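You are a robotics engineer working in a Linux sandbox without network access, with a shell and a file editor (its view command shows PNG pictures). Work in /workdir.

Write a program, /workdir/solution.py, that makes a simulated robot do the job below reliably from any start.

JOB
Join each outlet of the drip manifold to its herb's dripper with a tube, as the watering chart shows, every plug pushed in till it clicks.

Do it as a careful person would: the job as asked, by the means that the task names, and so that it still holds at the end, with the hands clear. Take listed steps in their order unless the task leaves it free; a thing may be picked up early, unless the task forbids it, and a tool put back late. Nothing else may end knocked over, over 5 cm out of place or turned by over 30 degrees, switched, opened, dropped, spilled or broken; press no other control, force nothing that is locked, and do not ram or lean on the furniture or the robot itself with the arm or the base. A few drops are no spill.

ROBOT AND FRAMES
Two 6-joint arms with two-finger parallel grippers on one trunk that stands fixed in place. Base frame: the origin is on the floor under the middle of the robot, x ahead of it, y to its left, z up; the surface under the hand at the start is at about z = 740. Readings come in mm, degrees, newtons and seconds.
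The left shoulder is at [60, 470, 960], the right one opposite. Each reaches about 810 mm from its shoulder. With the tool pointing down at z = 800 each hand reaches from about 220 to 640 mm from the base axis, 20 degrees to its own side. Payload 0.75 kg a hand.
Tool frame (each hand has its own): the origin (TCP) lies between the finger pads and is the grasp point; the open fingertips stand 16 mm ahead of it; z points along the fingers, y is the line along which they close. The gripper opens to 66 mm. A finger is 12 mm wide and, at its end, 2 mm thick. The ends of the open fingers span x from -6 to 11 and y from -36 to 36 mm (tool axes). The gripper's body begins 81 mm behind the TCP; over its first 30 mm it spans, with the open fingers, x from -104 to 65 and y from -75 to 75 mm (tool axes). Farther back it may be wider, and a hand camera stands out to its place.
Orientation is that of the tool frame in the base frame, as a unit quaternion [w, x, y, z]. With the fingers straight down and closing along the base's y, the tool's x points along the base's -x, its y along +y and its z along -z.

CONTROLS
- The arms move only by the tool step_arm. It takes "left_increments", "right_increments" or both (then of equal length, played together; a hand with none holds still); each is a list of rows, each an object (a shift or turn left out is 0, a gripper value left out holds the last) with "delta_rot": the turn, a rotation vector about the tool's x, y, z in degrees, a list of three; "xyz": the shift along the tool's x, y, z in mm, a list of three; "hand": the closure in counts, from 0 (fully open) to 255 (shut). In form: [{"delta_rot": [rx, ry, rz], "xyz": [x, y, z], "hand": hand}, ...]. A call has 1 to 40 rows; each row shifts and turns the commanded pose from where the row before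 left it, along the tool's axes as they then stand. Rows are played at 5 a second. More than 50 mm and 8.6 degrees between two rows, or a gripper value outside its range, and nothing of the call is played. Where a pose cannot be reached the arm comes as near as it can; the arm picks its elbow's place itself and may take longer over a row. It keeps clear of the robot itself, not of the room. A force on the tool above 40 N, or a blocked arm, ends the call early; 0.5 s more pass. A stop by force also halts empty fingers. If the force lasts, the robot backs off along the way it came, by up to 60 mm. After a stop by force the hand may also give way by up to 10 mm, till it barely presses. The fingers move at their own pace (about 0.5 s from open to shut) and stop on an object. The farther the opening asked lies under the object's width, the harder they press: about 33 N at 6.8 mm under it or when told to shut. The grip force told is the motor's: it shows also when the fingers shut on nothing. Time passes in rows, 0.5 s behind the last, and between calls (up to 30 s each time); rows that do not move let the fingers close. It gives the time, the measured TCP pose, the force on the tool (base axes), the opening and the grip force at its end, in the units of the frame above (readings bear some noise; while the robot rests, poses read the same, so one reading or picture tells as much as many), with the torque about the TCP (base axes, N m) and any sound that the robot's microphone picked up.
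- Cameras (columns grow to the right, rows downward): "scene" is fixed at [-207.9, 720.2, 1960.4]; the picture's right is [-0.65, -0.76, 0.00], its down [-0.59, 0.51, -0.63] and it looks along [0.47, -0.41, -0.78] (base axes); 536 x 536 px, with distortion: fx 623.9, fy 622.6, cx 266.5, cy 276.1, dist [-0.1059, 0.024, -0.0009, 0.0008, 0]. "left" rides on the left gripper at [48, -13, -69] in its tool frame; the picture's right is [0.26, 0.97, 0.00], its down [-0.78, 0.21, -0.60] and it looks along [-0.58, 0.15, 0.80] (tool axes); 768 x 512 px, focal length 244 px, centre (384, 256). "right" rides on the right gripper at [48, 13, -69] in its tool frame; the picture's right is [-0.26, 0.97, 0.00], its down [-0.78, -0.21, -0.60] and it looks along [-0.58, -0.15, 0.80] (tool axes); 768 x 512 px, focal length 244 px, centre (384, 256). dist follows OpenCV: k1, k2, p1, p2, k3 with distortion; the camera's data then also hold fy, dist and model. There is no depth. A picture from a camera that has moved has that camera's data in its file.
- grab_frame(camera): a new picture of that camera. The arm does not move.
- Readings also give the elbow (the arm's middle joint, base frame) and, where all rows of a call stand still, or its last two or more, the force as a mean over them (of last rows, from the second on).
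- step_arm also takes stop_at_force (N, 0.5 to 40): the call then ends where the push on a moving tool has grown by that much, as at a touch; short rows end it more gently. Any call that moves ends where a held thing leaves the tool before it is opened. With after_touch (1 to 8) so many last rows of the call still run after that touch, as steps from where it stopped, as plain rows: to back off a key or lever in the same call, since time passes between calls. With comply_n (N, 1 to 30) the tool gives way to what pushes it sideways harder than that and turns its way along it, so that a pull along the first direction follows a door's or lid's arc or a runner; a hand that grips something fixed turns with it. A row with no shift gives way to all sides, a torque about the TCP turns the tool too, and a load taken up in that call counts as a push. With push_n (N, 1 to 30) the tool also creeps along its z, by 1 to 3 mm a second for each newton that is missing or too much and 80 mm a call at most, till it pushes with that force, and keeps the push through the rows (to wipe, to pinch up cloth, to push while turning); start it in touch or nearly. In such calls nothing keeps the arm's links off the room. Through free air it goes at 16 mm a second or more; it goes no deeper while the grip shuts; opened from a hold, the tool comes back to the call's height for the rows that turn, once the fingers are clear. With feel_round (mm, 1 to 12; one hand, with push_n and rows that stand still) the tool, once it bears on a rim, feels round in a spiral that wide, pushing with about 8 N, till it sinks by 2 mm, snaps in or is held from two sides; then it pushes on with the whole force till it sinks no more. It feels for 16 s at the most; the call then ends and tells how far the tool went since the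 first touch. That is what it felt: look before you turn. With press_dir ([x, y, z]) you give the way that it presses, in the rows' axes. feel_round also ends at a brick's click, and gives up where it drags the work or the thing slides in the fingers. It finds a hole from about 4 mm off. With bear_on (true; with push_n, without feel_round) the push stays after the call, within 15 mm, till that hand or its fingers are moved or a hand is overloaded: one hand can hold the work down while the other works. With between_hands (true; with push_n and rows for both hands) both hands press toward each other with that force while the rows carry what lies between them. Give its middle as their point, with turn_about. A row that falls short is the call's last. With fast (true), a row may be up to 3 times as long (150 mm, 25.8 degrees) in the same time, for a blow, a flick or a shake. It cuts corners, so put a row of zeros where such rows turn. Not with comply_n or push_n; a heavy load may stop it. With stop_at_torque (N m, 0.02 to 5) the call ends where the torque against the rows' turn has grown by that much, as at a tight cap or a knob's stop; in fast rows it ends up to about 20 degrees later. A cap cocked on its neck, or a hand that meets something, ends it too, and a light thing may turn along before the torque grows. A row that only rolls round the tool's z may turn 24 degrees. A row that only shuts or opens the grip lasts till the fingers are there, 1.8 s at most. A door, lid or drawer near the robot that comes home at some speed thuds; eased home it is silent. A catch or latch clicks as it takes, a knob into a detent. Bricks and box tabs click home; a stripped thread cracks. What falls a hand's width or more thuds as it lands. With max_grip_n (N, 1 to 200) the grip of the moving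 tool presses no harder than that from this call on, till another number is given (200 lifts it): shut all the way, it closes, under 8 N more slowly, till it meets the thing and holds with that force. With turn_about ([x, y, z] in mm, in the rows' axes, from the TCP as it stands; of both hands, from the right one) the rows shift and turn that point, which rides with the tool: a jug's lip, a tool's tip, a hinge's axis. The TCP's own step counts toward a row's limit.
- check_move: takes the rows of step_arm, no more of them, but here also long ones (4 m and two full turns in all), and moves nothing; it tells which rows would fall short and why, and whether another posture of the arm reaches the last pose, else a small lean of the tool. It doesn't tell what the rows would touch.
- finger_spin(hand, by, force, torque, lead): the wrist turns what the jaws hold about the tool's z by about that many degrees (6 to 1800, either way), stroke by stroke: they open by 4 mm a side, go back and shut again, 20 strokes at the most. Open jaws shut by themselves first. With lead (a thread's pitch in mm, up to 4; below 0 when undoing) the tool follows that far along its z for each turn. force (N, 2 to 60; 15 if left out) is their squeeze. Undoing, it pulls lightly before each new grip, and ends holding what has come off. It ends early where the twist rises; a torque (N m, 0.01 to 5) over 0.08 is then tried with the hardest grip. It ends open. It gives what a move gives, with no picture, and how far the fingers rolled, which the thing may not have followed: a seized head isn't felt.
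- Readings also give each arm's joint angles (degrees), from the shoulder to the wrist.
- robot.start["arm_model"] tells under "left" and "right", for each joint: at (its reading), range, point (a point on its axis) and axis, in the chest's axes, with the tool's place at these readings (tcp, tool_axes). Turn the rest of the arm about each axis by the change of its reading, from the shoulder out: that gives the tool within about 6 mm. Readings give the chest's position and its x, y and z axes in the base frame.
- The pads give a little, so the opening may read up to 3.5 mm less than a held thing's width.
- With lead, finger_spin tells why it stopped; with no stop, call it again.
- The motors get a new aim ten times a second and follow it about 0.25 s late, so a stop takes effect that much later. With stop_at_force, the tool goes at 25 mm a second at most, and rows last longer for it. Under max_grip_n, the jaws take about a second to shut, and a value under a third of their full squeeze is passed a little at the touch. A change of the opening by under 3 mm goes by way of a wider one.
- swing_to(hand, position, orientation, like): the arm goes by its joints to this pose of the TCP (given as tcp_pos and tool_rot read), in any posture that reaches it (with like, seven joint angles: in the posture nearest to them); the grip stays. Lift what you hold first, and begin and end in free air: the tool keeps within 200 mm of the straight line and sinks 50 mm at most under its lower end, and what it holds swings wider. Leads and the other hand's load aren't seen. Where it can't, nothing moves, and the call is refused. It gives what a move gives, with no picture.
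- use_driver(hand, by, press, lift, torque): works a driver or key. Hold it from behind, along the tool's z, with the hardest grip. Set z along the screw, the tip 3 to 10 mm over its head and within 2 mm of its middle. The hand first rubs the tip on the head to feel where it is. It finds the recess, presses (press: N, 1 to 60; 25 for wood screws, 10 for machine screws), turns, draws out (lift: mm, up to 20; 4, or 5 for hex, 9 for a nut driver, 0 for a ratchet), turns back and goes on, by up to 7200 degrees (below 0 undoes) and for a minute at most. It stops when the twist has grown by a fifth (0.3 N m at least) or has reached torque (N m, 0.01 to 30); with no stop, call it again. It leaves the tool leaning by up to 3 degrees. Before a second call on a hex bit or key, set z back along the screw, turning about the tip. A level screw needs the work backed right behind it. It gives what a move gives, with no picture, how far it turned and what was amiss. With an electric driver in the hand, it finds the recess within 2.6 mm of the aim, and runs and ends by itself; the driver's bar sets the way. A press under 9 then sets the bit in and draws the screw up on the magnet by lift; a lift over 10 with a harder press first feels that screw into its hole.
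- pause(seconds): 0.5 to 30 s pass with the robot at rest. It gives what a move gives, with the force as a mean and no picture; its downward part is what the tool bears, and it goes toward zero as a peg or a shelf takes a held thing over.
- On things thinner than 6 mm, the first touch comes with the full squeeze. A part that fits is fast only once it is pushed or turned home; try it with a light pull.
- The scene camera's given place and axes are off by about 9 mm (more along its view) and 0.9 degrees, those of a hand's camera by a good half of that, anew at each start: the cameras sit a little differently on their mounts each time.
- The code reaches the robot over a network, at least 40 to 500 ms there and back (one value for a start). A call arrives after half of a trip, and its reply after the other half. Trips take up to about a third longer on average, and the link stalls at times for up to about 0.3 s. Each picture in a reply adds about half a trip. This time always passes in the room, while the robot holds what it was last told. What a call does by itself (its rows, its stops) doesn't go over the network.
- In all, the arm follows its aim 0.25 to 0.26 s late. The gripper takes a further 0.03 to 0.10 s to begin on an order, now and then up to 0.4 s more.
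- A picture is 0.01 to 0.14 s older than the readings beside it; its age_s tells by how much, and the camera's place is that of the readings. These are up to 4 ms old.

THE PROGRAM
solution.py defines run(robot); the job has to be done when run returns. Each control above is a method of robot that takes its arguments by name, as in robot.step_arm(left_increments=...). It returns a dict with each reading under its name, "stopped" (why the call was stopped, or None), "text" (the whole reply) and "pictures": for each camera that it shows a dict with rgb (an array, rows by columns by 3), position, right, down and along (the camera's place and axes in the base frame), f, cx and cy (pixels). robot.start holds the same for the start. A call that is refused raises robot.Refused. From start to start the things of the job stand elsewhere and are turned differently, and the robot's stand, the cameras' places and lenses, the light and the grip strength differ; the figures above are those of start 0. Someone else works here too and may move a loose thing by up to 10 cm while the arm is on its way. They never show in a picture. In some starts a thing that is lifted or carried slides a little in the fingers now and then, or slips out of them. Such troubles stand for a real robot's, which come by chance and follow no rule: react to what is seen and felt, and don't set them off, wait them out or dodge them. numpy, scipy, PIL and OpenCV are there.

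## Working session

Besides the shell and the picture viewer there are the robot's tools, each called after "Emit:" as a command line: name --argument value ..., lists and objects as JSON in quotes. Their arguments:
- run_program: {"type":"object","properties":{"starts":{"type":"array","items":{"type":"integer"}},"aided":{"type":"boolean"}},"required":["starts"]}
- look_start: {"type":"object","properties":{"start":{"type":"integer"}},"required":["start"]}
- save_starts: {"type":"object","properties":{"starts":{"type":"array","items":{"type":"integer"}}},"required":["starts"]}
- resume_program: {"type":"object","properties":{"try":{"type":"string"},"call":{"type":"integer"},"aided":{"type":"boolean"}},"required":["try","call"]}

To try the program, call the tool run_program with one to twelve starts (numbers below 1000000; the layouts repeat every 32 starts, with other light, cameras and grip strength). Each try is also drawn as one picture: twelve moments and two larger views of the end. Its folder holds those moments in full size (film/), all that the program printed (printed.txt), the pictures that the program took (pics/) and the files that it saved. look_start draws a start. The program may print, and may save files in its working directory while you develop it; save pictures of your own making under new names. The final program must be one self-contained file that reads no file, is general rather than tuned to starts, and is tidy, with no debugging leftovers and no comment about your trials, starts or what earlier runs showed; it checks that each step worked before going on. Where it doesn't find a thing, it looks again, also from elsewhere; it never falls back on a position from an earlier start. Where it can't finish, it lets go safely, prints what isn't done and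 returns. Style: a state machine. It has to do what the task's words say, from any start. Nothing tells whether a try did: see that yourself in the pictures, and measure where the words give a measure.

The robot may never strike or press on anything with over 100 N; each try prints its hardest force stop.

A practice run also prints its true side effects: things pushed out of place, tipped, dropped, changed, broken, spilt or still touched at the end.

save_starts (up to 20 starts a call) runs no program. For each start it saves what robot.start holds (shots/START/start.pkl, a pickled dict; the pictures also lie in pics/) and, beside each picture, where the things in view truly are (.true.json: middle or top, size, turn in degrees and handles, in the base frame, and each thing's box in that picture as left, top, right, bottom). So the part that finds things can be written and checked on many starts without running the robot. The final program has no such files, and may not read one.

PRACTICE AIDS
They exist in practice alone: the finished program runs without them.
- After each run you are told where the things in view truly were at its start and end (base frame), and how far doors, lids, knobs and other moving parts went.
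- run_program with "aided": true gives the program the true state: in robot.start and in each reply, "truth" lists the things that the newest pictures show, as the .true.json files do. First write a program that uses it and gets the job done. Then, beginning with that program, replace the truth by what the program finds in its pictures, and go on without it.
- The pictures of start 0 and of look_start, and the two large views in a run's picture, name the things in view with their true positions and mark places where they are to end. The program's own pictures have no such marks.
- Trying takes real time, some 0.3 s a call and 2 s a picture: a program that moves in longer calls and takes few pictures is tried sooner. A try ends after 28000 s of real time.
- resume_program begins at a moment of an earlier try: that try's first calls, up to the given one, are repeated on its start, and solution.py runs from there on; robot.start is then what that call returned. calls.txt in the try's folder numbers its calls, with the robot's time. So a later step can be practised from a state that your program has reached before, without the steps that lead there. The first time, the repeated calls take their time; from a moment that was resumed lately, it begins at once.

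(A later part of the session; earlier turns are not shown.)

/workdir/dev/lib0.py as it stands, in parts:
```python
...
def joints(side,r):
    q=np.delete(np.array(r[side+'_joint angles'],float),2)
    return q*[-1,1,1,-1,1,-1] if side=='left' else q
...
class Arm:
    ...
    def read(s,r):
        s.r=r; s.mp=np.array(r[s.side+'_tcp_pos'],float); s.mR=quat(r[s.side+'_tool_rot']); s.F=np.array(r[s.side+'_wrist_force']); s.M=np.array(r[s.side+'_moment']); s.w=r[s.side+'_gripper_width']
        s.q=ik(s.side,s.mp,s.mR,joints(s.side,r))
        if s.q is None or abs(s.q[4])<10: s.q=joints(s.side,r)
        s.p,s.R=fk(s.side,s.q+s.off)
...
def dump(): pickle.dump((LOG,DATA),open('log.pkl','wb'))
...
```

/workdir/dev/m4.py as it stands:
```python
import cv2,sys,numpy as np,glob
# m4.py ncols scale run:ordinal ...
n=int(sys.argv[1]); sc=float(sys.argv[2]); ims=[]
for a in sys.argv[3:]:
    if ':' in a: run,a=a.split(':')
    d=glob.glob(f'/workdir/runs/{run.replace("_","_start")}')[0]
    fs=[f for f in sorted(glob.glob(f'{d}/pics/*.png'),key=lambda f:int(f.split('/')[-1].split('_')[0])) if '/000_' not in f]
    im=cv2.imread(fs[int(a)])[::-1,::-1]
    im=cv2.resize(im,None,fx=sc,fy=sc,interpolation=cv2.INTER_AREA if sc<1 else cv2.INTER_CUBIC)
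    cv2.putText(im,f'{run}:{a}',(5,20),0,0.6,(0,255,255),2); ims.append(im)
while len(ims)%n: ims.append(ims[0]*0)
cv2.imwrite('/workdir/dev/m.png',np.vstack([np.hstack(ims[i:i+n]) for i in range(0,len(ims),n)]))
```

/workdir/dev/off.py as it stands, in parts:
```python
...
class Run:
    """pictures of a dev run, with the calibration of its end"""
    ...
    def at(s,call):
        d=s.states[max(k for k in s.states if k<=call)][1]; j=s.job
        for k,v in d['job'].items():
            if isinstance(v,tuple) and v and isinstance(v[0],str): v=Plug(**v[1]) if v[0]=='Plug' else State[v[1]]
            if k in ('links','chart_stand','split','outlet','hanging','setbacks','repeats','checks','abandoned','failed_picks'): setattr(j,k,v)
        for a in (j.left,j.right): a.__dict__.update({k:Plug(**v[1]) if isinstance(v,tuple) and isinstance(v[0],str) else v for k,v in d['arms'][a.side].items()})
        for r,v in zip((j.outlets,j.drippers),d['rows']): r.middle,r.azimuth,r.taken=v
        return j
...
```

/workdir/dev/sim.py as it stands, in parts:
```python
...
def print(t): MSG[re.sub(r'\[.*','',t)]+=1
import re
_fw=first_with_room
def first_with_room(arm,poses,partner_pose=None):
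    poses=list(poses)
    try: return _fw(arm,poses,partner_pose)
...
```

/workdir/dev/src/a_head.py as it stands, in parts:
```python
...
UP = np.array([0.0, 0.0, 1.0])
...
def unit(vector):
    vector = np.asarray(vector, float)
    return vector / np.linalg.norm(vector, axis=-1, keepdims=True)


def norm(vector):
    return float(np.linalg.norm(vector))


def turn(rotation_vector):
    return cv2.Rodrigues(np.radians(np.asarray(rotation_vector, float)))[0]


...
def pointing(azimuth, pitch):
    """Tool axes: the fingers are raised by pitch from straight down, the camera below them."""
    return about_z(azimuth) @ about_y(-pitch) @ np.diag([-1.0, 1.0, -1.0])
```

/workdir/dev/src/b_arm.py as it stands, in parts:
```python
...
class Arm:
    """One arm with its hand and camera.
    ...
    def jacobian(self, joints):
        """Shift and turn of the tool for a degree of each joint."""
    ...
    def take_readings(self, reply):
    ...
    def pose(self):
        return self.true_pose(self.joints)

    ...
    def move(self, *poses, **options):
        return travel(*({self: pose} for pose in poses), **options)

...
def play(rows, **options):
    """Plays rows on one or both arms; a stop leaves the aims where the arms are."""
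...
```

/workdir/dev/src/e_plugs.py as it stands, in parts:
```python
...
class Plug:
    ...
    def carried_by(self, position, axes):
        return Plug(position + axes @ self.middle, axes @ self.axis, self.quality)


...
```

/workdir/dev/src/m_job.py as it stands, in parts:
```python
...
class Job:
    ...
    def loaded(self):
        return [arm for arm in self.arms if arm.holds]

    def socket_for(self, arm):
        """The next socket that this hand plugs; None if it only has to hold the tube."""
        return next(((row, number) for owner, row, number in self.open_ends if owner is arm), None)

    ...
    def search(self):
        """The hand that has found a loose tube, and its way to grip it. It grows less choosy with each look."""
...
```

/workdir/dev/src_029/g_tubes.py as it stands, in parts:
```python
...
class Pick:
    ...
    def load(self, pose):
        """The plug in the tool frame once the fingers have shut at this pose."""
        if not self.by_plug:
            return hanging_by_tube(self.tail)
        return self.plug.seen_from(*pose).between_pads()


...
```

View /workdir/dev/m.png

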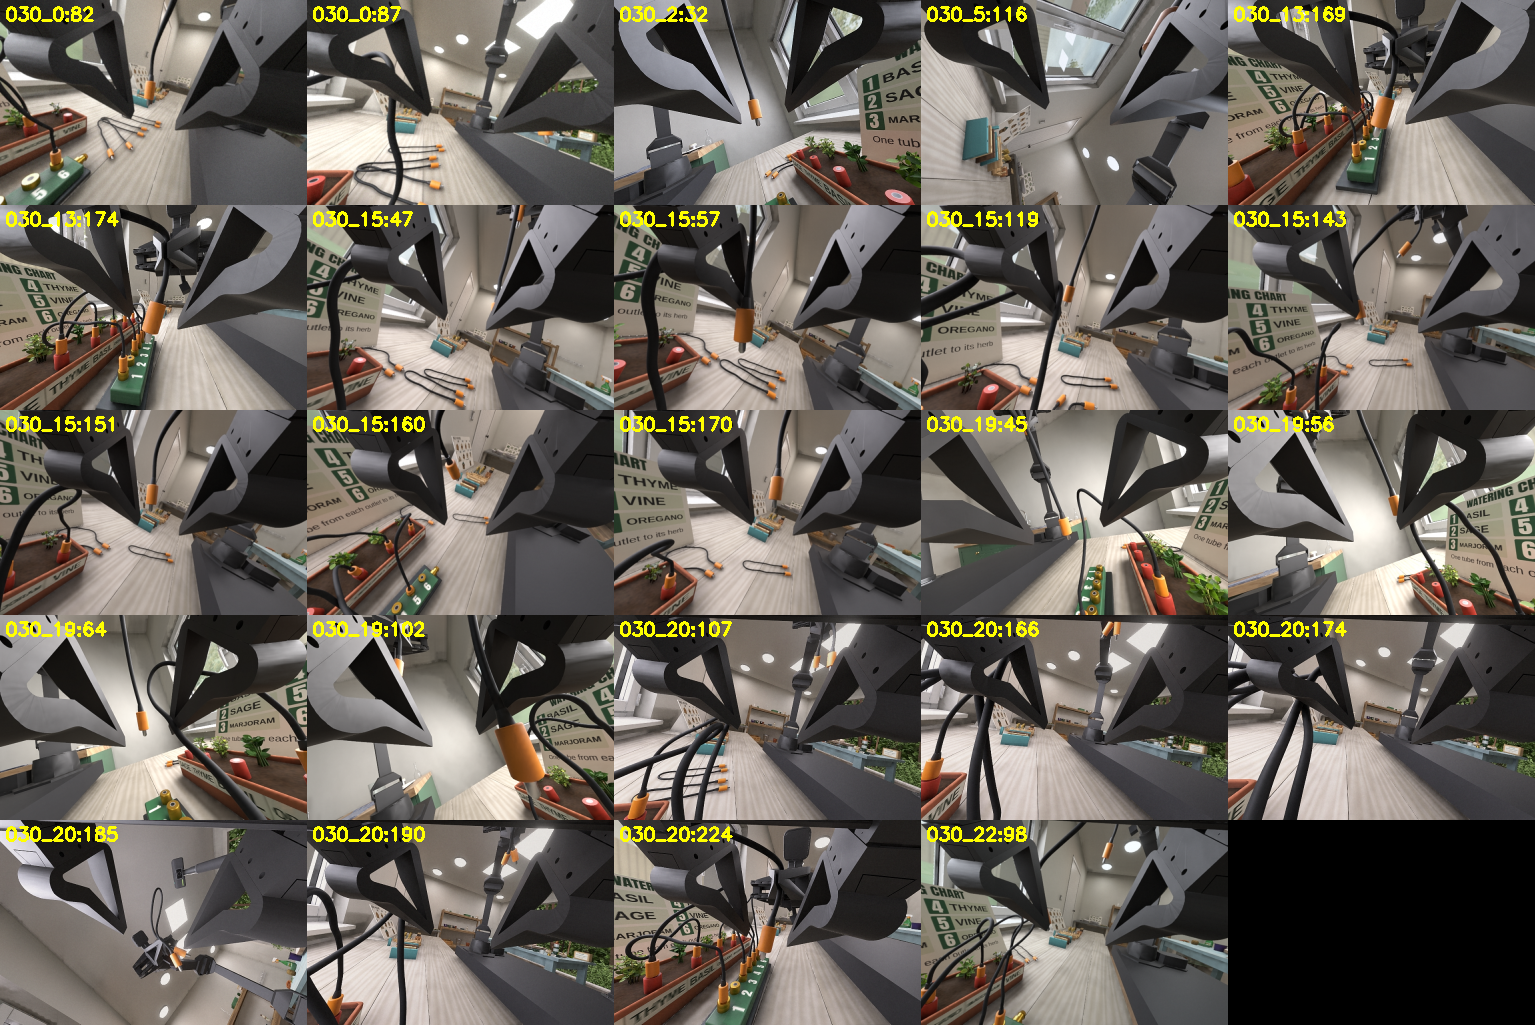

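```bash
cd /workdir/dev; cat > t10.py <<'EOF'
import re,sys
for a in sys.argv[1:]:
    run,pic=a.split(':'); T=open(f'/workdir/runs/{run.replace("_","_start")}/out.txt').read()
    for p in re.split(r'^== ',T,flags=re.M)[1:]:
        if f'PIC {pic} ' in p:
            print('#',a)
            for l in p.split('\n'):
                l=re.sub(' +',' ',l); l=re.sub(r' exp .*','',l); l=re.sub(r' F=\[.*?\]','',l); l=re.sub(r'\.\d\b','',l).replace('plugs_in_air','see')
                if 't=' in l and '[' not in l: continue
                print(l[:130].replace('[ ','['),end=' |' if 'PIC' in l or 't=' in l else '\n')
EOF
python t10.py 030_2:32 030_15:47 030_15:57 030_19:56 030_19:102 030_13:169 030_22:98
```

```text
# 030_2:32
TAKE call 65 outlet 5 real 183
66 t=87 r1 [333 -252 1032] w=66 |67 t=92 r19 [423 -92 996] w=66 |68 PIC 26 right (406, 32, 939, 3) (329, 71, 1181, 45) | see [404 35 939] [6 -7 -100] q=0.92; [404 35 940. ] [5 -7 -100] q=0.89
69 PIC 27 right (406, 32, 939, 3) (329, 71, 1181, 45) | see [404 36. 939] [5 -9 -99] q=1.00; [404 36 939] [5 -10 -99] q=1.00
71 PIC 28 right (406, 32, 939, 3) (329, 70, 1181, 45) | see [404 34 940] [4 -3 -100] q=0.92; [404 34 940] [3 -3 -100] q=0.89
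72 t=96 r4 [445 -24 962] w=66 |73 PIC 29 right (406, 32, 939, 3) (329, 70, 1181, 45) | see [404. 36 939] [7 -10 -99] q=0.97; [403 36 939] [5 -4 -100] q=0.97
74 t=98 r9 [411 4 957] w=66 |75 PIC 30 right (426, 55, 946, 11) (329, 71, 1181, 45) | see [424 55 945] [-16 10 -98] q=0.97; [424 55 946. ] [-16 11 -98] q=0.92
 merged [414 26 945] [-12 16 -98] q=1.00
76 t=100 r1 [411 4 958] w=44 |77 t=101 r5 [429 16 965] w=44 |78 PIC 31 right (420, 65, 954, 4) (329, 71, 1181, 45) | see
80 PIC 32 right (414, 72, 957, 6) (329, 71, 1181, 45) | see
!! TAKE: the hanging plug is not seen

# 030_15:47
TAKE call 123 outlet 2 real 416
124 t=200 l1 [341 345 1027] w=65 |125 t=205 l18 [406 95 989] w=65 |126 PIC 40 left (330, -62, 1185, 35) (336, 12, 963, 20) | see [335 16 964] [-18 -12 -98] q=0.83; [335 16 964] [-18 -12 -98] q=0.81; [364 -72 936] [-82 41 -40] q=0.58
127 PIC 41 left (330, -62, 1185, 35) (336, 12, 963, 20) | see [336. 17 965] [-19 -13 -97] q=0.83; [335 16 965. ] [-19 -13 -97] q=0.81
129 PIC 42 left (331, -62, 1185, 35) (336, 12, 963, 20) | see [336 17 965] [-19 -14 -97] q=0.86; [336 17 965] [-20 -14 -97] q=0.81
130 t=208 l2 [374 67 976] w=65 |131 PIC 43 left (331, -62, 1185, 35) (336, 12, 963, 20) | see [334 14 964] [-22 -14 -97] q=0.94; [334 14 964] [-22 -14 -97] q=0.92
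132 t=212 l9 [339 45 970] w=65 |133 PIC 44 left (331, -62, 1185, 35) (336, 12, 963, 20) | see [333 11 963] [-26 -15 -95] q=0.89; [333 11 963] [-26 -14 -95] q=0.89
 merged [333 12 964. ] [-25 -17 -95] q=1.00
134 t=213 l1 [340 44 970] w=43 |135 t=214 l3 [342 16 973] w=43 |136 PIC 45 left (331, -62, 1185, 35) (334, -4, 968, 17) | see [332 -4 969] [-25 -15 -96] q=0.94; [332 -4 969] [-25 -14 -96] q=0.94
 merged [330 6 967] [-24 -16 -96] q=1.00
137 t=216 l2 [342 1 979] w=43 |138 PIC 46 left (331, -62, 1185, 35) (324, -32, 985, 15) | see
140 PIC 47 left (331, -62, 1185, 35) (311, -41, 993, 20) | see
!! TAKE: the hanging plug is not seen

# 030_15:57
TAKE call 145 outlet 2 real 479
146 t=230 l1 [342 346 1032] w=65 |147 t=234 l18 [421 89 984] w=65 |148 PIC 48 left (329, -64, 1183, 36) (353, 8, 958, 19) | see [353 13 960] [-25 -6 -97] q=0.97; [353 13 960] [-25 -6 -97] q=0.94; [376 -75 933] [-84 25 -49] q=0.58
149 PIC 49 left (329, -64, 1183, 36) (353, 8, 958, 19) | see [352 12 960] [-26 -6 -96] q=0.92; [352 12 960] [-26 -6 -96] q=0.92
151 PIC 50 left (329, -64, 1183, 36) (353, 8, 958, 19) | see [352 12 960. ] [-25 -6 -97] q=0.92; [352 12 960. ] [-25 -6 -97] q=0.92
152 t=238 l2 [391 62 971] w=65 |153 PIC 51 left (329, -64, 1183, 36) (353, 8, 958, 19) | see [351 10 959] [-28 -10 -95] q=0.81; [351 10 959] [-28 -10 -95] q=0.81
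154 t=241 l10 [357 41 967] w=65 |155 PIC 52 left (328, -64, 1183, 36) (353, 8, 958, 19) | see [350 6 958] [-32 -6 -95] q=0.97; [350 6 958] [-32 -5 -95] q=0.94
 merged [350 7 958] [-31 -10 -95] q=1.00
156 t=243 l1 [358 40 967] w=43 |157 t=244 l3 [360 12 967] w=43 |158 PIC 53 left (328, -64, 1183, 36) (347, -6, 962, 17) | see [345 -6 963] [-29 2 -96] q=0.97; [345 -6 963] [-29 2 -96] q=0.97
 merged [345 -1 962] [-29 -4 -96] q=1.00
159 t=246 l2 [354 0 971] w=43 |160 PIC 54 left (328, -64, 1184, 36) (346, -18, 967, 20) | see [344 -17 968] [-34 6 -94] q=0.92; [344 -17 968] [-34 6 -94] q=0.92
 merged [343 -6 966] [-32 -5 -95] q=1.00
161 t=248 l3 [352 -17 981] w=43 |162 PIC 55 left (328, -64, 1184, 36) (361, -17, 961, 22) | see [359 -16 962] [-37 -6 -93] q=0.61; [359 -16 962] [-37 -6 -93] q=0.61
 merged [353 3 965] [-34 -13 -93] q=1.00
163 t=249 l2 [371 -14 974] w=43 |164 PIC 56 left (328, -64, 1184, 36) (379, 6, 948, 23) | see
166 PIC 57 left (328, -64, 1184, 36) (379, 6, 948, 24) | see
!! TAKE: the hanging plug is not seen

# 030_19:56
TAKE call 139 outlet 2 real 405
140 t=186 r1 [336 -255 1029] w=65 |141 t=191 r19 [382 -101 984] w=65 |142 PIC 46 right (369, -12, 955, 11) (322, 65, 1179, 31) | see
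143 t=192 r2 [341 -122 1020] w=65 |144 PIC 47 right (369, -12, 955, 11) (322, 65, 1179, 31) | see [371. -8 956] [8 4 -100] q=0.86; [371. -9 957] [6 4 -100] q=0.78
145 PIC 48 right (369, -12, 955, 11) (322, 65, 1179, 31) | see [371 -2 953] [7 6 -100] q=0.89; [371 -10 957] [8 5 -100] q=0.78
147 PIC 49 right (369, -12, 955, 11) (322, 65, 1179, 31) | see [371 -8 956] [6 4 -100] q=0.78; [371 -7 956] [7 4 -100] q=0.78
148 t=195 r5 [403 -68 961] w=65 |149 PIC 50 right (369, -12, 955, 11) (322, 65, 1179, 31) | see [371 -10 956] [7 17 -98] q=0.97
150 t=198 r10 [370 -43 961] w=65 |151 PIC 51 right (369, -12, 955, 11) (322, 65, 1180, 31) | see [371 -8 956] [7 16 -99] q=0.86; [371 -9 956] [7 16 -98] q=0.81
 merged [371 -10 956] [7 16 -98] q=1.00
152 t=199 r1 [371 -43 961] w=43 |153 t=200 r3 [372 -19 963] w=43 |154 PIC 52 right (368, -1, 958, 7) (322, 65, 1180, 31) | see [371. 0 959] [5 9 -99] q=0.69; [371. 0 959] [5 9 -99] q=0.69
 merged [369 -6 958] [6 14 -99] q=1.00
155 t=201 r1 [372 -14 964] w=43 |156 PIC 53 right (368, 14, 965, 9) (322, 65, 1180, 31) | see [370 16 966] [4 12 -99] q=0.78; [370 16 966] [4 13 -99] q=0.78
 merged [367 -1 963. ] [5 16 -99] q=1.00
157 t=202 r2 [370 10 972] w=43 |158 PIC 54 right (376, 37, 977, 11) (322, 66, 1180, 31) | see [377 38 977] [-3 16 -99] q=0.78; [377 38 977] [-3 16 -99] q=0.78
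 merged [369 -0 969] [0 22 -98] q=1.00
159 t=203 r2 [379 29 982] w=43 |160 PIC 55 right (399, 53, 989, 12) (322, 66, 1180, 31) | see
162 PIC 56 right (411, 63, 998, 18) (322, 66, 1180, 31) | see
!! TAKE: the hanging plug is not seen

# 030_19:102
TAKE call 308 outlet 4 real 846
309 t=429 r1 [334 -256 1026] w=66 |310 t=434 r19 [401 -101 1012] w=66 |311 PIC 93 right (345, 4, 970, 10) (299, 84, 1137, 36) | see [349 2 972] [-5 7 -100] q=0.72
312 PIC 94 right (346, 4, 970, 10) (299, 84, 1137, 36) | see [351 -2. 973] [-6 13 -99] q=0.67
314 PIC 95 right (346, 3, 970, 10) (299, 84, 1137, 35) | see [350 0. 973. ] [-5 10 -99] q=0.69; [350 0 973. ] [-5 10 -99] q=0.67
315 t=436 r3 [384 -56 982] w=66 |316 PIC 96 right (346, 3, 970, 9) (299, 84, 1138, 35) | see [350 0 972] [-7 16 -98] q=0.78; [350 1 972] [-7 15 -99] q=0.78
317 t=439 r9 [349 -31 975] w=66 |318 PIC 97 right (346, 2, 970, 9) (299, 84, 1138, 35) | see [349 5 971] [-6 9 -99] q=0.67; [349 5 971] [-6 9 -99] q=0.67
 merged [348 4. 971] [-6 12 -99] q=1.00
319 t=440 r1 [350 -31 975] w=44 |320 t=441 r3 [351 -5 978] w=44 |321 PIC 98 right (344, 9, 973, 7) (300, 84, 1138, 35) | see [346 11 974. ] [-6 6 -100] q=0.89; [346 11 974. ] [-6 5 -100] q=0.86
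 merged [346 8 973] [-5 9 -99] q=1.00
322 t=442 r1 [347 1 976] w=44 |323 PIC 99 right (337, 25, 979, 7) (300, 84, 1138, 35) | see [339 26 979] [-4 8 -100] q=0.75; [339 26 979] [-4 8 -100] q=0.72
 merged [339 18 977] [-4 10 -99] q=1.00
324 t=443 r1 [340 12 983] w=44 |325 PIC 100 right (336, 30, 987, 20) (301, 83, 1137, 33) | see [335. 36 993. ] [-24 28 -93] q=0.81; [335. 37. 993.] [-24 27 -93] q=0.81
 merged [334 21 986] [-22 30 -93] q=1.00
326 t=444 r3 [340 29 1001] w=44 |327 PIC 101 right (352, -1, 970, 10) (301, 83, 1137, 33) | see
329 PIC 102 right (352, 0, 970, 10) (301, 83, 1137, 33) | see
!! TAKE: the hanging plug is not seen

# 030_13:169
TAKE call 568 outlet 1 real 2091
569 t=795 l1 [472 323 891] w=66 |570 t=797 l5 [315 296 948] w=66 |571 PIC 165 left (359, 209, 905, 24) | see [359 212 906. ] [19 39 -90] q=0.81; [359 212 906. ] [19 39 -90] q=0.78
572 t=798 l3 [335 268 909] w=66 |573 PIC 166 left (359, 209, 905, 24) | see [361 208 905] [26 23 -94] q=0.86; [361 210. 905] [26 23 -94] q=0.83
574 t=800 l7 [357 234 917] w=66 |575 PIC 167 left (359, 209, 904, 24) | see [361. 209 905] [20 38 -90] q=0.89; [361. 209 905] [20 39 -90] q=0.86
 merged [360 210 905] [21 34 -92] q=1.00
576 t=802 l1 [358 233 917] w=44 |577 t=803 l4 [358 207 912] w=44 |578 PIC 168 left (359, 209, 904, 24) | see
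580 PIC 169 left (359, 208, 903, 24) | see
!! TAKE: the hanging plug is not seen

# 030_22:98
TAKE call 358 outlet 3 real 1206
359 t=630 l1 [347 336 1039] w=65 |360 t=634 l18 [400 82 1016] w=65 |361 PIC 93 left (318, -92, 1135, 20) (347, -2, 982, 19) | see [343 2 985. ] [2 24 -97] q=0.83; [343 2 985] [2 24 -97] q=0.83
362 PIC 94 left (318, -92, 1135, 19) (347, -2, 982, 19) | see [344 5 985] [2 22 -97] q=0.81; [345 5 985] [2 22 -98] q=0.81
364 PIC 95 left (318, -92, 1135, 19) (347, -2, 982, 19) | see [344 3 985] [2 24 -97] q=0.92; [344 3 985] [2 24 -97] q=0.89
365 t=639 l3 [375 41 995] w=65 |366 PIC 96 left (318, -92, 1135, 19) (347, -2, 982, 19) | see [344 4 985] [-1 14 -99] q=0.78; [344 4 985] [-1 14 -99] q=0.78
367 t=642 l9 [344 20 1003] w=65 |368 PIC 97 left (333, -98, 1139, 28) (387, -7, 992, 27) | see
370 PIC 98 left (333, -98, 1138, 27) (394, -3, 994, 24) | see
!! TAKE: the hanging plug is not seen
```

```bash
cd /workdir/dev; python m4.py 4 0.5 030_15:40 43 44 45 030_19:49 50 51 52 030_2:28 29 30 31 030_22:95 96 97 030_13:168
```

```text
(no output)
```

View /workdir/dev/m.png

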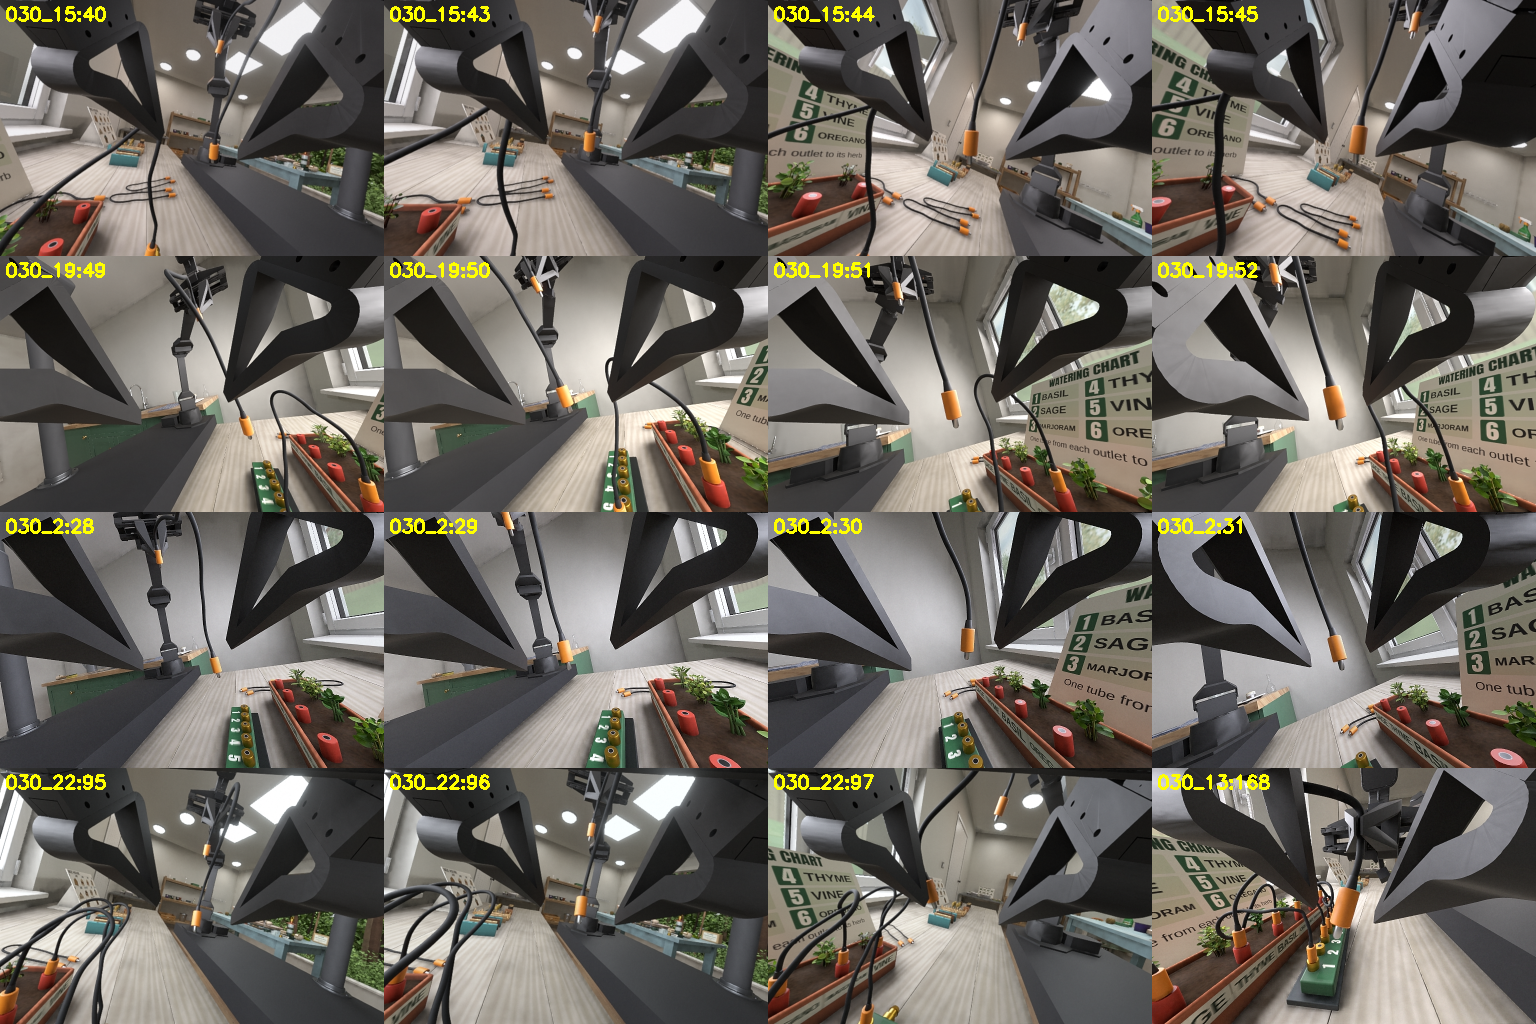

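```bash
cd /workdir/dev; cat > t11.py <<'EOF'
exec(open('off.py').read())
import re
D=[]
for run in sys.argv[1:]:
  for dd in sorted(glob.glob(f'/workdir/runs/{run}_start*')):
    R=Run(dd.split('/')[-1]); parts=re.split(r'^== ',open(dd+'/out.txt').read(),flags=re.M)[1:]
    for i,p in enumerate(parts):
        if not p.startswith('TAKE'): continue
        call=int(p.split()[2]); j=R.at(call)
        if j.half_done: continue
        g=j.loaded[0]; segs=re.split(r'\d+ PIC ',p)[1:]; good=[]
        for s in segs:
            m=re.search(r'plugs_in_air \[(.*?)\] \[(.*?)\] q=([\d.]+)',s)
            if m: good.append((int(s.split()[0]),np.fromstring(m[1],sep=' '),unit(np.fromstring(m[2],sep=' '))))
            if 'merged' in s: break
        if not good: continue
        k=good[0][0]; tr=R.log[k]['truth']
        mids=[np.array(t['centre']) for t in tr if t['name']=='drip tube' and t['centre'][2]>985]
        pl=[np.array(t['centre']) for t in tr if t['name']=='tube plug' and norm(np.array(t['centre'])-good[0][1])<25]
        if len(mids)!=1 or not pl: continue
        ax=unit(np.mean([x[2] for x in good if norm(x[1]-good[0][1])<12],0))
        err=re.search(r'!! TAKE: (.*)',p); gp=g.load.carried_by(*g.pose)
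        D.append(dict(run=dd.split('/')[-1],pic=k,prev=parts[i-2].split()[0][:3],sign=g.sign,byplug=g.by_plug,tail=g.load.middle[0],gpos=g.position,gaxes=g.axes,gplug=(gp.middle,gp.axis),plug=pl[0],axis=ax,mid=mids[0],err=err and err[1],takes_plug=j.socket_for(g.partner) is not None))
pickle.dump(D,open('bulge.pkl','wb'))
np.set_printoptions(precision=0)
for d in D:
    M=np.array([1,-d['sign'],1]); v=d['mid']-d['plug']; L=-v@d['axis']; dev=(v+L*d['axis'])*M
    d['dev']=dev; d['L']=L
for run in sys.argv[1:]:
  for bp in (True,False):
    for fresh in (True,False):
      for ok in (True,False):
        S=[d for d in D if d['run'].startswith(run) and d['byplug']==bp and (d['prev']=='FET')==fresh and (d['err'] is None)==ok]
        if S: print(run,'P' if bp else 'T','fresh' if fresh else 'again','ok ' if ok else 'BAD',len(S),'L',round(np.mean([d['L'] for d in S])),' '.join(f"{d['dev'][0]:.0f},{d['dev'][1]:.0f}" for d in S))
EOF
python t11.py 029 030
```

```text
029 P fresh ok  15 L 165 11,23 3,-23 -16,-57 -40,-13 5,-22 -45,-22 3,-25 -22,-21 -9,-29 -5,-26 1,-25 -8,-27 -33,-37 -26,-33 -61,-20
029 P fresh BAD 5 L 157 -34,-37 26,-8 13,-18 10,-21 -34,-15
029 P again ok  19 L 150 70,47 15,-23 -28,-76 -54,36 -3,-77 -18,-64 36,-26 -30,-42 -21,-69 -25,68 4,-22 -9,-66 -32,-9 14,-26 24,-31 60,-25 35,-63 -8,-83 -48,-53
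029 P again BAD 16 L 150 -15,62 98,-2 43,-36 12,-76 20,-15 -70,3 -10,45 -67,21 -47,-52 -16,-35 -26,-35 35,-11 20,-17 -13,-30 -3,-26 9,-85
029 T fresh ok  10 L 150 -13,-26 -51,-33 -19,-31 -34,-25 14,-19 -40,-36 14,-13 -11,-24 -22,-27 -22,-19
029 T fresh BAD 2 L 139 -44,-51 -49,-20
029 T again ok  5 L 150 -51,-47 7,-55 88,5 -13,-21 -51,-63
029 T again BAD 1 L 163 -39,7
030 P fresh ok  31 L 166 19,18 7,-23 -57,-45 -15,-2 -16,47 16,-12 20,-11 -14,-8 1,-9 17,-13 21,-6 19,-10 -21,-17 21,-8 11,-22 21,-9 22,-6 21,-65 -19,-18 17,-3 20,-7 15,-12 20,-8 16,-15 -12,4 -17,-8 -16,-3 -7,-8 -17,-5 17,-10 17,-9
030 P fresh BAD 6 L 150 -29,-65 36,27 -46,-48 -18,-0 -14,2 1,33
030 P again ok  17 L 148 -29,63 47,-57 -61,-4 -42,-49 41,28 -37,21 -24,-8 -61,-25 -15,-14 10,-16 -0,-20 -51,-11 -8,34 -11,-19 -12,-26 30,-18 69,20
030 P again BAD 10 L 158 -14,64 12,-58 -27,2 -33,9 -25,62 -18,5 -15,12 -15,5 -14,18 4,41
030 T fresh ok  22 L 152 5,-14 -56,30 6,-10 2,-14 1,-26 -5,-9 6,-12 5,-14 -7,-9 6,-11 -0,9 10,-8 9,-8 -47,15 -3,-7 -7,-7 53,-18 6,-13 8,-13 -7,-9 10,-10 7,-11
030 T fresh BAD 4 L 143 2,12 -9,-3 3,-10 4,32
030 T again ok  6 L 151 37,-18 -38,-25 -9,8 56,-37 -48,22 16,-17
030 T again BAD 5 L 131 -21,40 -39,22 -34,54 -43,17 -42,42
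```

```bash
cd /workdir/dev; cat > t12.py <<'EOF'
import pickle,numpy as np
np.set_printoptions(precision=2,suppress=True,linewidth=160)
D=pickle.load(open('bulge.pkl','rb'))
for bp in (True,False):
    S=[d for d in D if d['byplug']==bp]
    M=[np.array([1,-d['sign'],1]) for d in S]
    v=np.array([(d['mid']-d['plug'])*m for d,m in zip(S,M)])
    ax=np.array([d['axis']*m for d,m in zip(S,M)]); g=np.array([(d['gpos']-d['plug'])*m for d,m in zip(S,M)])
    gz=np.array([d['gplug'][1]*m for d,m in zip(S,M)])
    r29=np.array([d['run'].startswith('029') for d in S])
    for c,sel in ((0,~r29),(1,r29)):
        X=np.c_[ax[:,c]*100,g[:,c],gz[:,c]*100,np.ones(len(S))][sel]; y=v[sel,c]
        w=np.linalg.lstsq(X,y,rcond=None)[0]; e=y-X@w
        print('P' if bp else 'T','xy'[c],len(y),w,'sd',y.std().round(1),'res',e.std().round(1),np.percentile(abs(e),[50,80,95]))
EOF
python t12.py
```

```text
P x 64 [-0.48  0.44 -0.46  1.  ] sd 29.6 res 17.5 [11.65 17.   36.25]
P y 55 [-0.25  0.29 -0.05 17.49] sd 17.6 res 14.8 [11.09 20.52 23.94]
T x 37 [ 0.2   0.4  -0.28  2.17] sd 6.2 res 3.5 [2.05 4.66 5.94]
T y 18 [ -0.01   0.75   0.68 104.03] sd 21.1 res 6.0 [6.43 7.88 8.45]
```

```bash
cd /workdir/dev; cat > t13.py <<'EOF'
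import re,glob,sys,numpy as np
np.set_printoptions(precision=1,suppress=True)
G={}
for f in sorted(glob.glob(f'/workdir/runs/{sys.argv[1]}_start*/out.txt')):
    L=open(f).read().split('\n')
    for i,l in enumerate(L):
        if 'PUSH' in l and ' 15 ' in l[:20]:
            w=l.split(); v=[np.fromstring(x,sep=' ') for x in re.findall(r'\[(.*?)\]',l)]
            txt=re.sub(r'.*w=[\d.]+','',L[i-1]); txt=re.sub('the commanded pose.*|stopped in row \d+|\(.*? hand\)','',txt)
            if 'snap' in l: G.setdefault(w[1]+w[2],[]).append(np.r_[v[0],v[1],v[2],int(w[-3])]); G.setdefault('txt',[]).append(re.sub(r'-?[\d.]+','#',txt))
            else:
                nxt=next((x for x in L[i:] if 'plug_in_hand' in x),'')
                print(f.split('/')[-2][9:],L[i-1].split()[0],w[1],w[2],v[0],v[1],v[2][::2],w[-3],'->',re.sub(' +',' ',nxt.split('exp')[0][17:]),re.search(r'F=\[.*?\]',L[i-1])[0],txt[-150:] if len(sys.argv)>2 else '')
import collections
for t,c in collections.Counter(G.pop('txt')).most_common(4): print(c,t)
for k,v in sorted(G.items()): print(k,len(v),'mean',np.mean(v,0),'\n    sd',np.std(v,0))
EOF
python t13.py 030 x 2>/dev/null
```

```text
0 83 l o [-0.2 -3.6 -0.7] [-18.8 -17.1 -19.4] [ 7.4 16.6] 61 -> [ 6.7 0.6 14.3] pitch 88 q=0.72  F=[-1  2  2]  the left tool went since the first touch: [-19.5, -13.3, -18.6]  : it sank and bears again, or is held from two sides; 
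0 386 r d [ 1.1  1.4 -0.2] [-0.3 -0.3 -4.8] [5.5 7.2] 55 -> [ 5. -0.2 5.3] pitch 43 q=0.75  F=[-2 -2  3]  the right tool went since the first touch: [-1.5, -4.2, -4.9]  : it sank and bears again, or is held from two sides; 
0 399 r d [ 1.8  0.5 -0.2] [-1.5 -0.2 -4.8] [5.2 4.9] 42 -> [ 4.5 -0.2 5.4] pitch 40 q=0.36  F=[ 3 -1 10]  the right tool went since the first touch: [-2.2, -3.7, -4.6]
0 443 r d [ 0.5  0.7 -0.2] [ 1.3  0.4 -6. ] [5.6 4.8] 43 ->  F=[3 1 6]  the right tool went since the first touch: [0.6, 0.4, -5.6]
13 124 r d [ 0.7  1.9 -0.7] [ 4.4  1.1 -7.3] [6.8 4.5] 54 -> [ 6.9 0. 13.6] pitch 71 q=0.58  F=[-1  0  2]  the right tool went since the first touch: [0.9, 1.2, -6.0]  : it sank and bears again, or is held from two sides; 
13 387 l o [ 1.3 -2.8 -0.1] [-2.7 -6.6 -1.9] [8.5 2.7] 67 -> [6.2 0.1 2.4] pitch 76 q=0.69  F=[ 7 -3 10]  the left tool went since the first touch: [-4.7, -2.6, -1.5]
15 209 l o [ 1.3 -2.  -0.4] [ 11.3   0.7 -11.2] [7.  4.7] 66 -> [5.9 0.1 5.1] pitch 68 q=0.67  F=[0 0 2]  the left tool went since the first touch: [8.9, 3.1, -10.6]  : it sank and bears again, or is held from two sides; 
15 414 l o [ 0.9 -2.4 -0.3] [ 9.2 -0.8 -8.7] [5.8 5.8] 69 -> [2.8 0.3 7.6] pitch 53 q=0.75  F=[0 0 0]  the left tool went since the first touch: [7.0, 2.0, -8.4]  : it sank and bears again, or is held from two sides; 
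15 426 l o [ 1.5 -0.9 -0.6] [ 7.7 -0.4 -8.4] [5.2 5.4] 66 -> [2.4 0.8 8. ] pitch 50 q=0.78  F=[0 0 1]  the left tool went since the first touch: [5.2, 1.1, -7.8]  : it sank and bears again, or is held from two sides; 
17 83 l o [ 0.1 -2.4 -1.1] [-13.1  -4.9 -16.9] [ 5.9 14.8] 65 -> [ 5.6 0.4 13.9] pitch 68 q=0.75  F=[0 1 1]  the left tool went since the first touch: [-14.5, -1.9, -15.6]  : it sank and bears again, or is held from two sides; 
17 95 l o [ 1.2 -2.8 -1.6] [-12.7  -8.3 -17.9] [ 5.6 13.2] 69 -> [15.4 0.1 10.1] pitch 75 q=0.50  F=[-1  0  1]  the left tool went since the first touch: [-15.4, -4.4, -16.6]  : it sank and bears again, or is held from two sides; 
18 363 l o [ 1.2 -1.9 -0.5] [-1.7 -0.1 -6.7] [4.7 7.3] 61 -> [ 1.7 0.1 11.7] pitch 54 q=0.64  F=[-1  1  0]  the left tool went since the first touch: [-3.7, 1.4, -6.3]  : it sank and bears again, or is held from two sides; 
19 249 l o [-0.6 -0.2 -2. ] [ -6.6  -4.5 -20.7] [ 5.6 15.5] 64 -> [ 3.6 1.2 14.5] pitch 109 q=0.56  F=[-2  1  2]  the left tool went since the first touch: [-6.9, -4.6, -18.8]  : it sank and bears again, or is held from two sides; 
19 536 l o [ 1.1 -1.8 -2.3] [-13.4 -12.6 -24.2] [ 7.7 10. ] 57 -> [3.6 0.6 7. ] pitch 97 q=0.50  F=[-1  1  2]  the left tool went since the first touch: [-16.8, -10.0, -21.8]  : it sank and bears again, or is held from two sides; 
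2 115 r d [ 1.2  0.1 -1.4] [ 4.7 -0.6 -8.9] [7.8 8. ] 59 -> [ 6.1 0.3 15.2] pitch 64 q=0.78  F=[-2 -2  3]  the right tool went since the first touch: [-0.2, 0.1, -7.1]  : it sank and bears again, or is held from two sides; 
2 235 r d [ 1.3  0.3 -2.6] [ 7.3 -0.2 -8.2] [5.7 5.1] 60 -> [ 5.4 -0.3 3.9] pitch 67 q=0.61  F=[-2 -4  3]  the right tool went since the first touch: [2.2, 3.0, -5.3]  : it sank and bears again, or is held from two sides; 
2 271 r d [ 0.4 -1.6 -2.5] [ 11.2  15.5 -19.7] [5.7 4.6] 61 -> [ 5.2 -0.3 3.2] pitch 34 q=0.72  F=[-1 -2  1]  the right tool went since the first touch: [-11.1, 15.1, -17.6]  : it sank and bears again, or is held from two sides; 
2 439 l d [ 3.  -0.2  0.5] [ 3.7 -1.6 -5.7] [5.6 4.1] 53 -> [6.5 0.1 5.8] pitch 54 q=0.64  F=[-2  3  3]  the left tool went since the first touch: [-1.8, -0.2, -6.2]  : it sank and bears again, or is held from two sides; 
20 179 r d [ 1.   1.1 -1.1] [ 1.3  1.3 -8.6] [5.3 4.1] 53 -> [ 6. -0.1 -1.3] pitch 45 q=0.64  F=[-4 -2  3]  the right tool went since the first touch: [-0.8, -0.7, -5.4]  : it sank and bears again, or is held from two sides; 
20 219 r d [ 1.  -1.9  0.5] [ 1.4  1.  -9. ] [5.1 3. ] 52 -> [ 6.3 0.2 14.4] pitch 66 q=0.78  F=[-4 -3  3]  the right tool went since the first touch: [-2.6, 0.9, -9.3]  : it sank and bears again, or is held from two sides; 
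22 275 l d [ 0.8  1.  -0.5] [ 3.5  2.4 -5.8] [6.5 6.4] 58 -> [6.2 0.2 6.4] pitch 60 q=0.75  F=[-3  3  2]  the left tool went since the first touch: [1.1, -0.7, -5.3]  : it sank and bears again, or is held from two sides; 
5 308 l d [ 0.1  1.6 -1.3] [ -7.8  -1.9 -10.6] [6.4 2.8] 56 -> [6.7 0.2 1.7] pitch 63 q=0.64  F=[-2  2  2]  the left tool went since the first touch: [-7.4, 5.9, -9.1]  : it sank and bears again, or is held from two sides; 
99  the left tool went since the first touch: [#, #, #] heard: snap  : it sank and bears again, or is held from two sides; 
30  the right tool went since the first touch: [#, #, #] heard: snap  : it sank and bears again, or is held from two sides; 
ld 33 mean [  0.4  -0.1  -1.9   2.1   0.1 -10.5   5.2   0.2   6.2  57. ] 
    sd [0.7 0.7 0.6 1.5 0.8 0.9 1.6 0.1 2.7 2.1]
lo 66 mean [  0.4  -0.4  -2.    2.2   0.  -10.5   7.    0.2  10.1  64.7] 
    sd [0.7 0.9 0.9 1.5 0.6 1.1 1.3 0.2 3.6 6.7]
rd 30 mean [  0.3   0.1  -1.8   2.3   0.1 -10.4   4.6  -0.1   8.5  56.9] 
    sd [0.6 0.7 0.9 1.4 0.6 1.4 2.6 0.1 3.7 2.7]
```

```bash
cd /workdir/dev; cat src/a_head.py src/b_arm.py src/c_picture.py > ../solution.py; cat >> ../solution.py <<'EOF'

import pickle
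def run(robot):
    L, R = Arm(robot, 'left'), Arm(robot, 'right'); L.partner, R.partner = R, L
    D = []
    def note(a, tag):
        r = robot.pause(seconds=1.0); a.take_readings(r)
        D.append(dict(side=a.side, tag=tag, aim=a.aim.copy(), q=a.joints.copy(), F=r[a.side + '_wrist_force'], M=r[a.side + '_moment'], J=a.jacobian(a.joints)))
    for a, places in ((L, [((370, 130), -10, 30), ((360, 170), -70, 25)]), (R, [((350, -20), 50, 30)])):
        play({a: [{'hand': 255}]})
        if a is L: R.move((np.array([340., -300, 1030]), pointing(15, 15)))
        else: L.move((np.array([340., 350, 1030]), pointing(-15, 15)))
        for (x, y), az, pitch in places:
            ax = pointing(az, pitch); P = np.array([x - 30., y, 754])
            a.move((P + 120 * UP, ax)); a.move((P + 25 * UP, ax), step=10); note(a, 'air')
            for d in ((0, 0, -8), (0, 0, -18), (0, 0, -30), (8, 0, -30), (-8, 0, -30), (-16, 0, -30), (-8, 8, -30), (-8, -8, -30), (0, 0, -15)):
                r = a.move((P + d, ax), step=4, touching=True); note(a, d)
            for w in ((4, 0, 0), (-4, 0, 0), (0, 4, 0), (0, -4, 0), (0, 0, 6), (0, 0, -6)):
                r = a.move((P + [-5, 0, -22], turn(w) @ ax), step=4, touching=True); note(a, w)
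            a.move((P + 120 * UP, ax), touching=True, step=15)
    pickle.dump(D, open('k.pkl', 'wb'))
EOF
python -m py_compile ../solution.py
```

```text
(no output)
```

Emit:
run_program --starts '[0,17]' --aided true

```text
start 0: the program crashed; ended at 198 s after 93 calls; force stops 35, the hardest at 59 N; side effects: none; picture: runs/031_start0/film.png
truly, at the start (base frame, mm): drip tube middle [558.0, 322.0, 743.0]; tube plug middle [476.0, 317.0, 747.0], turned -117.0 degrees; tube plug middle [459.0, 283.0, 747.0], turned -117.0 degrees; drip tube middle [441.0, 471.0, 743.0]; tube plug middle [332.0, 452.0, 747.0], turned -57.0 degrees; tube plug middle [352.0, 420.0, 747.0], turned -57.0 degrees; drip tube middle [617.0, 572.0, 743.0]; tube plug middle [512.0, 543.0, 747.0], turned -64.0 degrees; tube plug middle [528.0, 509.0, 747.0], turned -64.0 degrees; drip tube middle [470.0, -190.0, 743.0]; tube plug middle [391.0, -111.0, 747.0], turned -124.0 degrees; tube plug middle [362.0, -163.0, 747.0], turned -116.0 degrees; drip tube middle [465.0, -244.0, 745.0]; tube plug middle [357.0, -236.0, 747.0], turned -85.0 degrees; tube plug middle [359.0, -277.0, 747.0], turned -80.0 degrees; drip tube middle [426.0, -341.0, 743.0]
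truly, at the end (base frame, mm): drip tube middle [558.0, 322.0, 743.0]; tube plug middle [476.0, 317.0, 747.0], turned -117.0 degrees; tube plug middle [459.0, 283.0, 747.0], turned -117.0 degrees; drip tube middle [441.0, 471.0, 743.0]; tube plug middle [332.0, 452.0, 747.0], turned -57.0 degrees; tube plug middle [352.0, 420.0, 747.0], turned -57.0 degrees; drip tube middle [617.0, 572.0, 743.0]; tube plug middle [512.0, 543.0, 747.0], turned -64.0 degrees; tube plug middle [528.0, 509.0, 747.0], turned -64.0 degrees; drip tube middle [470.0, -190.0, 743.0]; tube plug middle [391.0, -111.0, 747.0], turned -124.0 degrees; drip tube middle [465.0, -244.0, 745.0]; drip tube middle [426.0, -341.0, 743.0]; drip manifold middle [429.0, 61.0, 764.0], turned -89.0 degrees; herb trough middle [575.0, 77.0, 794.0], turned -92.0 degrees
Traceback (most recent call last):
  File "solution.py", line 498, in run
    r = a.move((P + [-5, 0, -22], turn(w) @ ax), step=4, touching=True); note(a, w)
  File "solution.py", line 248, in move
    return travel(*({self: pose} for pose in poses), **options)
  File "solution.py", line 310, in travel
    for joints in arm.route(goals[arm], *pose):
                  ~~~~~~~~~^^^^^^^^^^^^^^^^^^^
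  File "solution.py", line 172, in route
    raise Setback(f"the {self.side} arm does not reach {np.round(position)}")
<run_path>.Setback: the right arm does not reach [315. -20. 732.]

start 17: the program crashed; ended at 209 s after 93 calls; force stops 29, the hardest at 53 N; side effects: none; picture: runs/031_start17/film.png
truly, at the start (base frame, mm): drip tube middle [466.0, 291.0, 743.0]; tube plug middle [359.0, 312.0, 747.0], turned -91.0 degrees; tube plug middle [359.0, 274.0, 747.0], turned -91.0 degrees; drip tube middle [497.0, 411.0, 743.0]; tube plug middle [410.0, 478.0, 747.0], turned -118.0 degrees; tube plug middle [392.0, 444.0, 747.0], turned -118.0 degrees; drip tube middle [483.0, 581.0, 743.0]; tube plug middle [382.0, 620.0, 747.0], turned -101.0 degrees; tube plug middle [374.0, 583.0, 747.0], turned -101.0 degrees; drip tube middle [551.0, -129.0, 743.0]; tube plug middle [444.0, -129.0, 747.0], turned -77.0 degrees; tube plug middle [447.0, -166.0, 747.0], turned -82.0 degrees; drip tube middle [452.0, -133.0, 745.0]; tube plug middle [346.0, -111.0, 747.0], turned -91.0 degrees; tube plug middle [344.0, -156.0, 747.0], turned -87.0 degrees; drip tube middle [450.0, -350.0, 743.0]
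truly, at the end (base frame, mm): drip tube middle [466.0, 291.0, 743.0]; tube plug middle [359.0, 312.0, 747.0], turned -91.0 degrees; tube plug middle [359.0, 274.0, 747.0], turned -91.0 degrees; drip tube middle [497.0, 411.0, 743.0]; tube plug middle [410.0, 478.0, 747.0], turned -118.0 degrees; tube plug middle [392.0, 444.0, 747.0], turned -118.0 degrees; drip tube middle [483.0, 581.0, 743.0]; tube plug middle [382.0, 620.0, 747.0], turned -101.0 degrees; tube plug middle [374.0, 583.0, 747.0], turned -101.0 degrees; drip tube middle [551.0, -129.0, 743.0]; tube plug middle [444.0, -129.0, 747.0], turned -77.0 degrees; tube plug middle [447.0, -166.0, 747.0], turned -82.0 degrees; drip tube middle [452.0, -133.0, 745.0]; drip tube middle [450.0, -350.0, 743.0]; drip manifold middle [486.0, 136.0, 764.0], turned -87.0 degrees; herb trough middle [622.0, 140.0, 794.0], turned -85.0 degrees
Traceback (most recent call last):
  File "solution.py", line 498, in run
    r = a.move((P + [-5, 0, -22], turn(w) @ ax), step=4, touching=True); note(a, w)
  File "solution.py", line 248, in move
    return travel(*({self: pose} for pose in poses), **options)
  File "solution.py", line 310, in travel
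    for joints in arm.route(goals[arm], *pose):
                  ~~~~~~~~~^^^^^^^^^^^^^^^^^^^
  File "solution.py", line 172, in route
    raise Setback(f"the {self.side} arm does not reach {np.round(position)}")
<run_path>.Setback: the right arm does not reach [315. -20. 732.]
```

```bash
cd /workdir; sed -n 1,16p runs/031_start0/calls.txt | cut -c1-220; sed -n 40,52p runs/031_start0/calls.txt | cut -c1-220; ls runs | tail -40 | tr '\n' ' '; ls runs/02[4-8]*/ | head -30 | tr '\n' ' '
```

```text
1 1.2 s step_arm
2 3.8 s step_arm
3 6.2 s step_arm
4 8.9 s step_arm
5 10.6 s pause
6 13.3 s step_arm
7 15.0 s pause
8 17.1 s step_arm
9 18.8 s pause
10 20.8 s step_arm
11 22.5 s pause
12 24.5 s step_arm
13 26.2 s pause
14 28.7 s step_arm
15 30.5 s pause
16 33.5 s step_arm
40 87.8 s step_arm
41 89.5 s pause
42 91.4 s step_arm
43 93.1 s pause
44 95.1 s step_arm
45 96.8 s pause
46 98.8 s step_arm
47 100.6 s pause
48 102.7 s step_arm
49 104.4 s pause
50 106.7 s step_arm
51 108.5 s pause
52 111.1 s step_arm
023_start6 023_start7 023_start8 023_start9 024_start0 024_start12 024_start3 024_start7 024_start9 025_start7 025_start9 026_start7 027_start7 028_start0 029_start0 029_start1 029_start13 029_start14 029_start15 029_start16 029_start17 029_start18 029_start19 029_start2 029_start20 029_start5 030_start0 030_start13 030_start15 030_start16 030_start17 030_start18 030_start19 030_start2 030_start20 030_start21 030_start22 030_start5 031_start0 031_start17 runs/024_start0/: calls.txt film film.png log.pkl pics printed.txt solution.py  runs/024_start12/: calls.txt film film.png log.pkl pics printed.txt solution.py  runs/024_start3/: calls.txt film film.png log.pkl pics printed.txt solution.py  runs/024_start7/: calls.txt film 
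```

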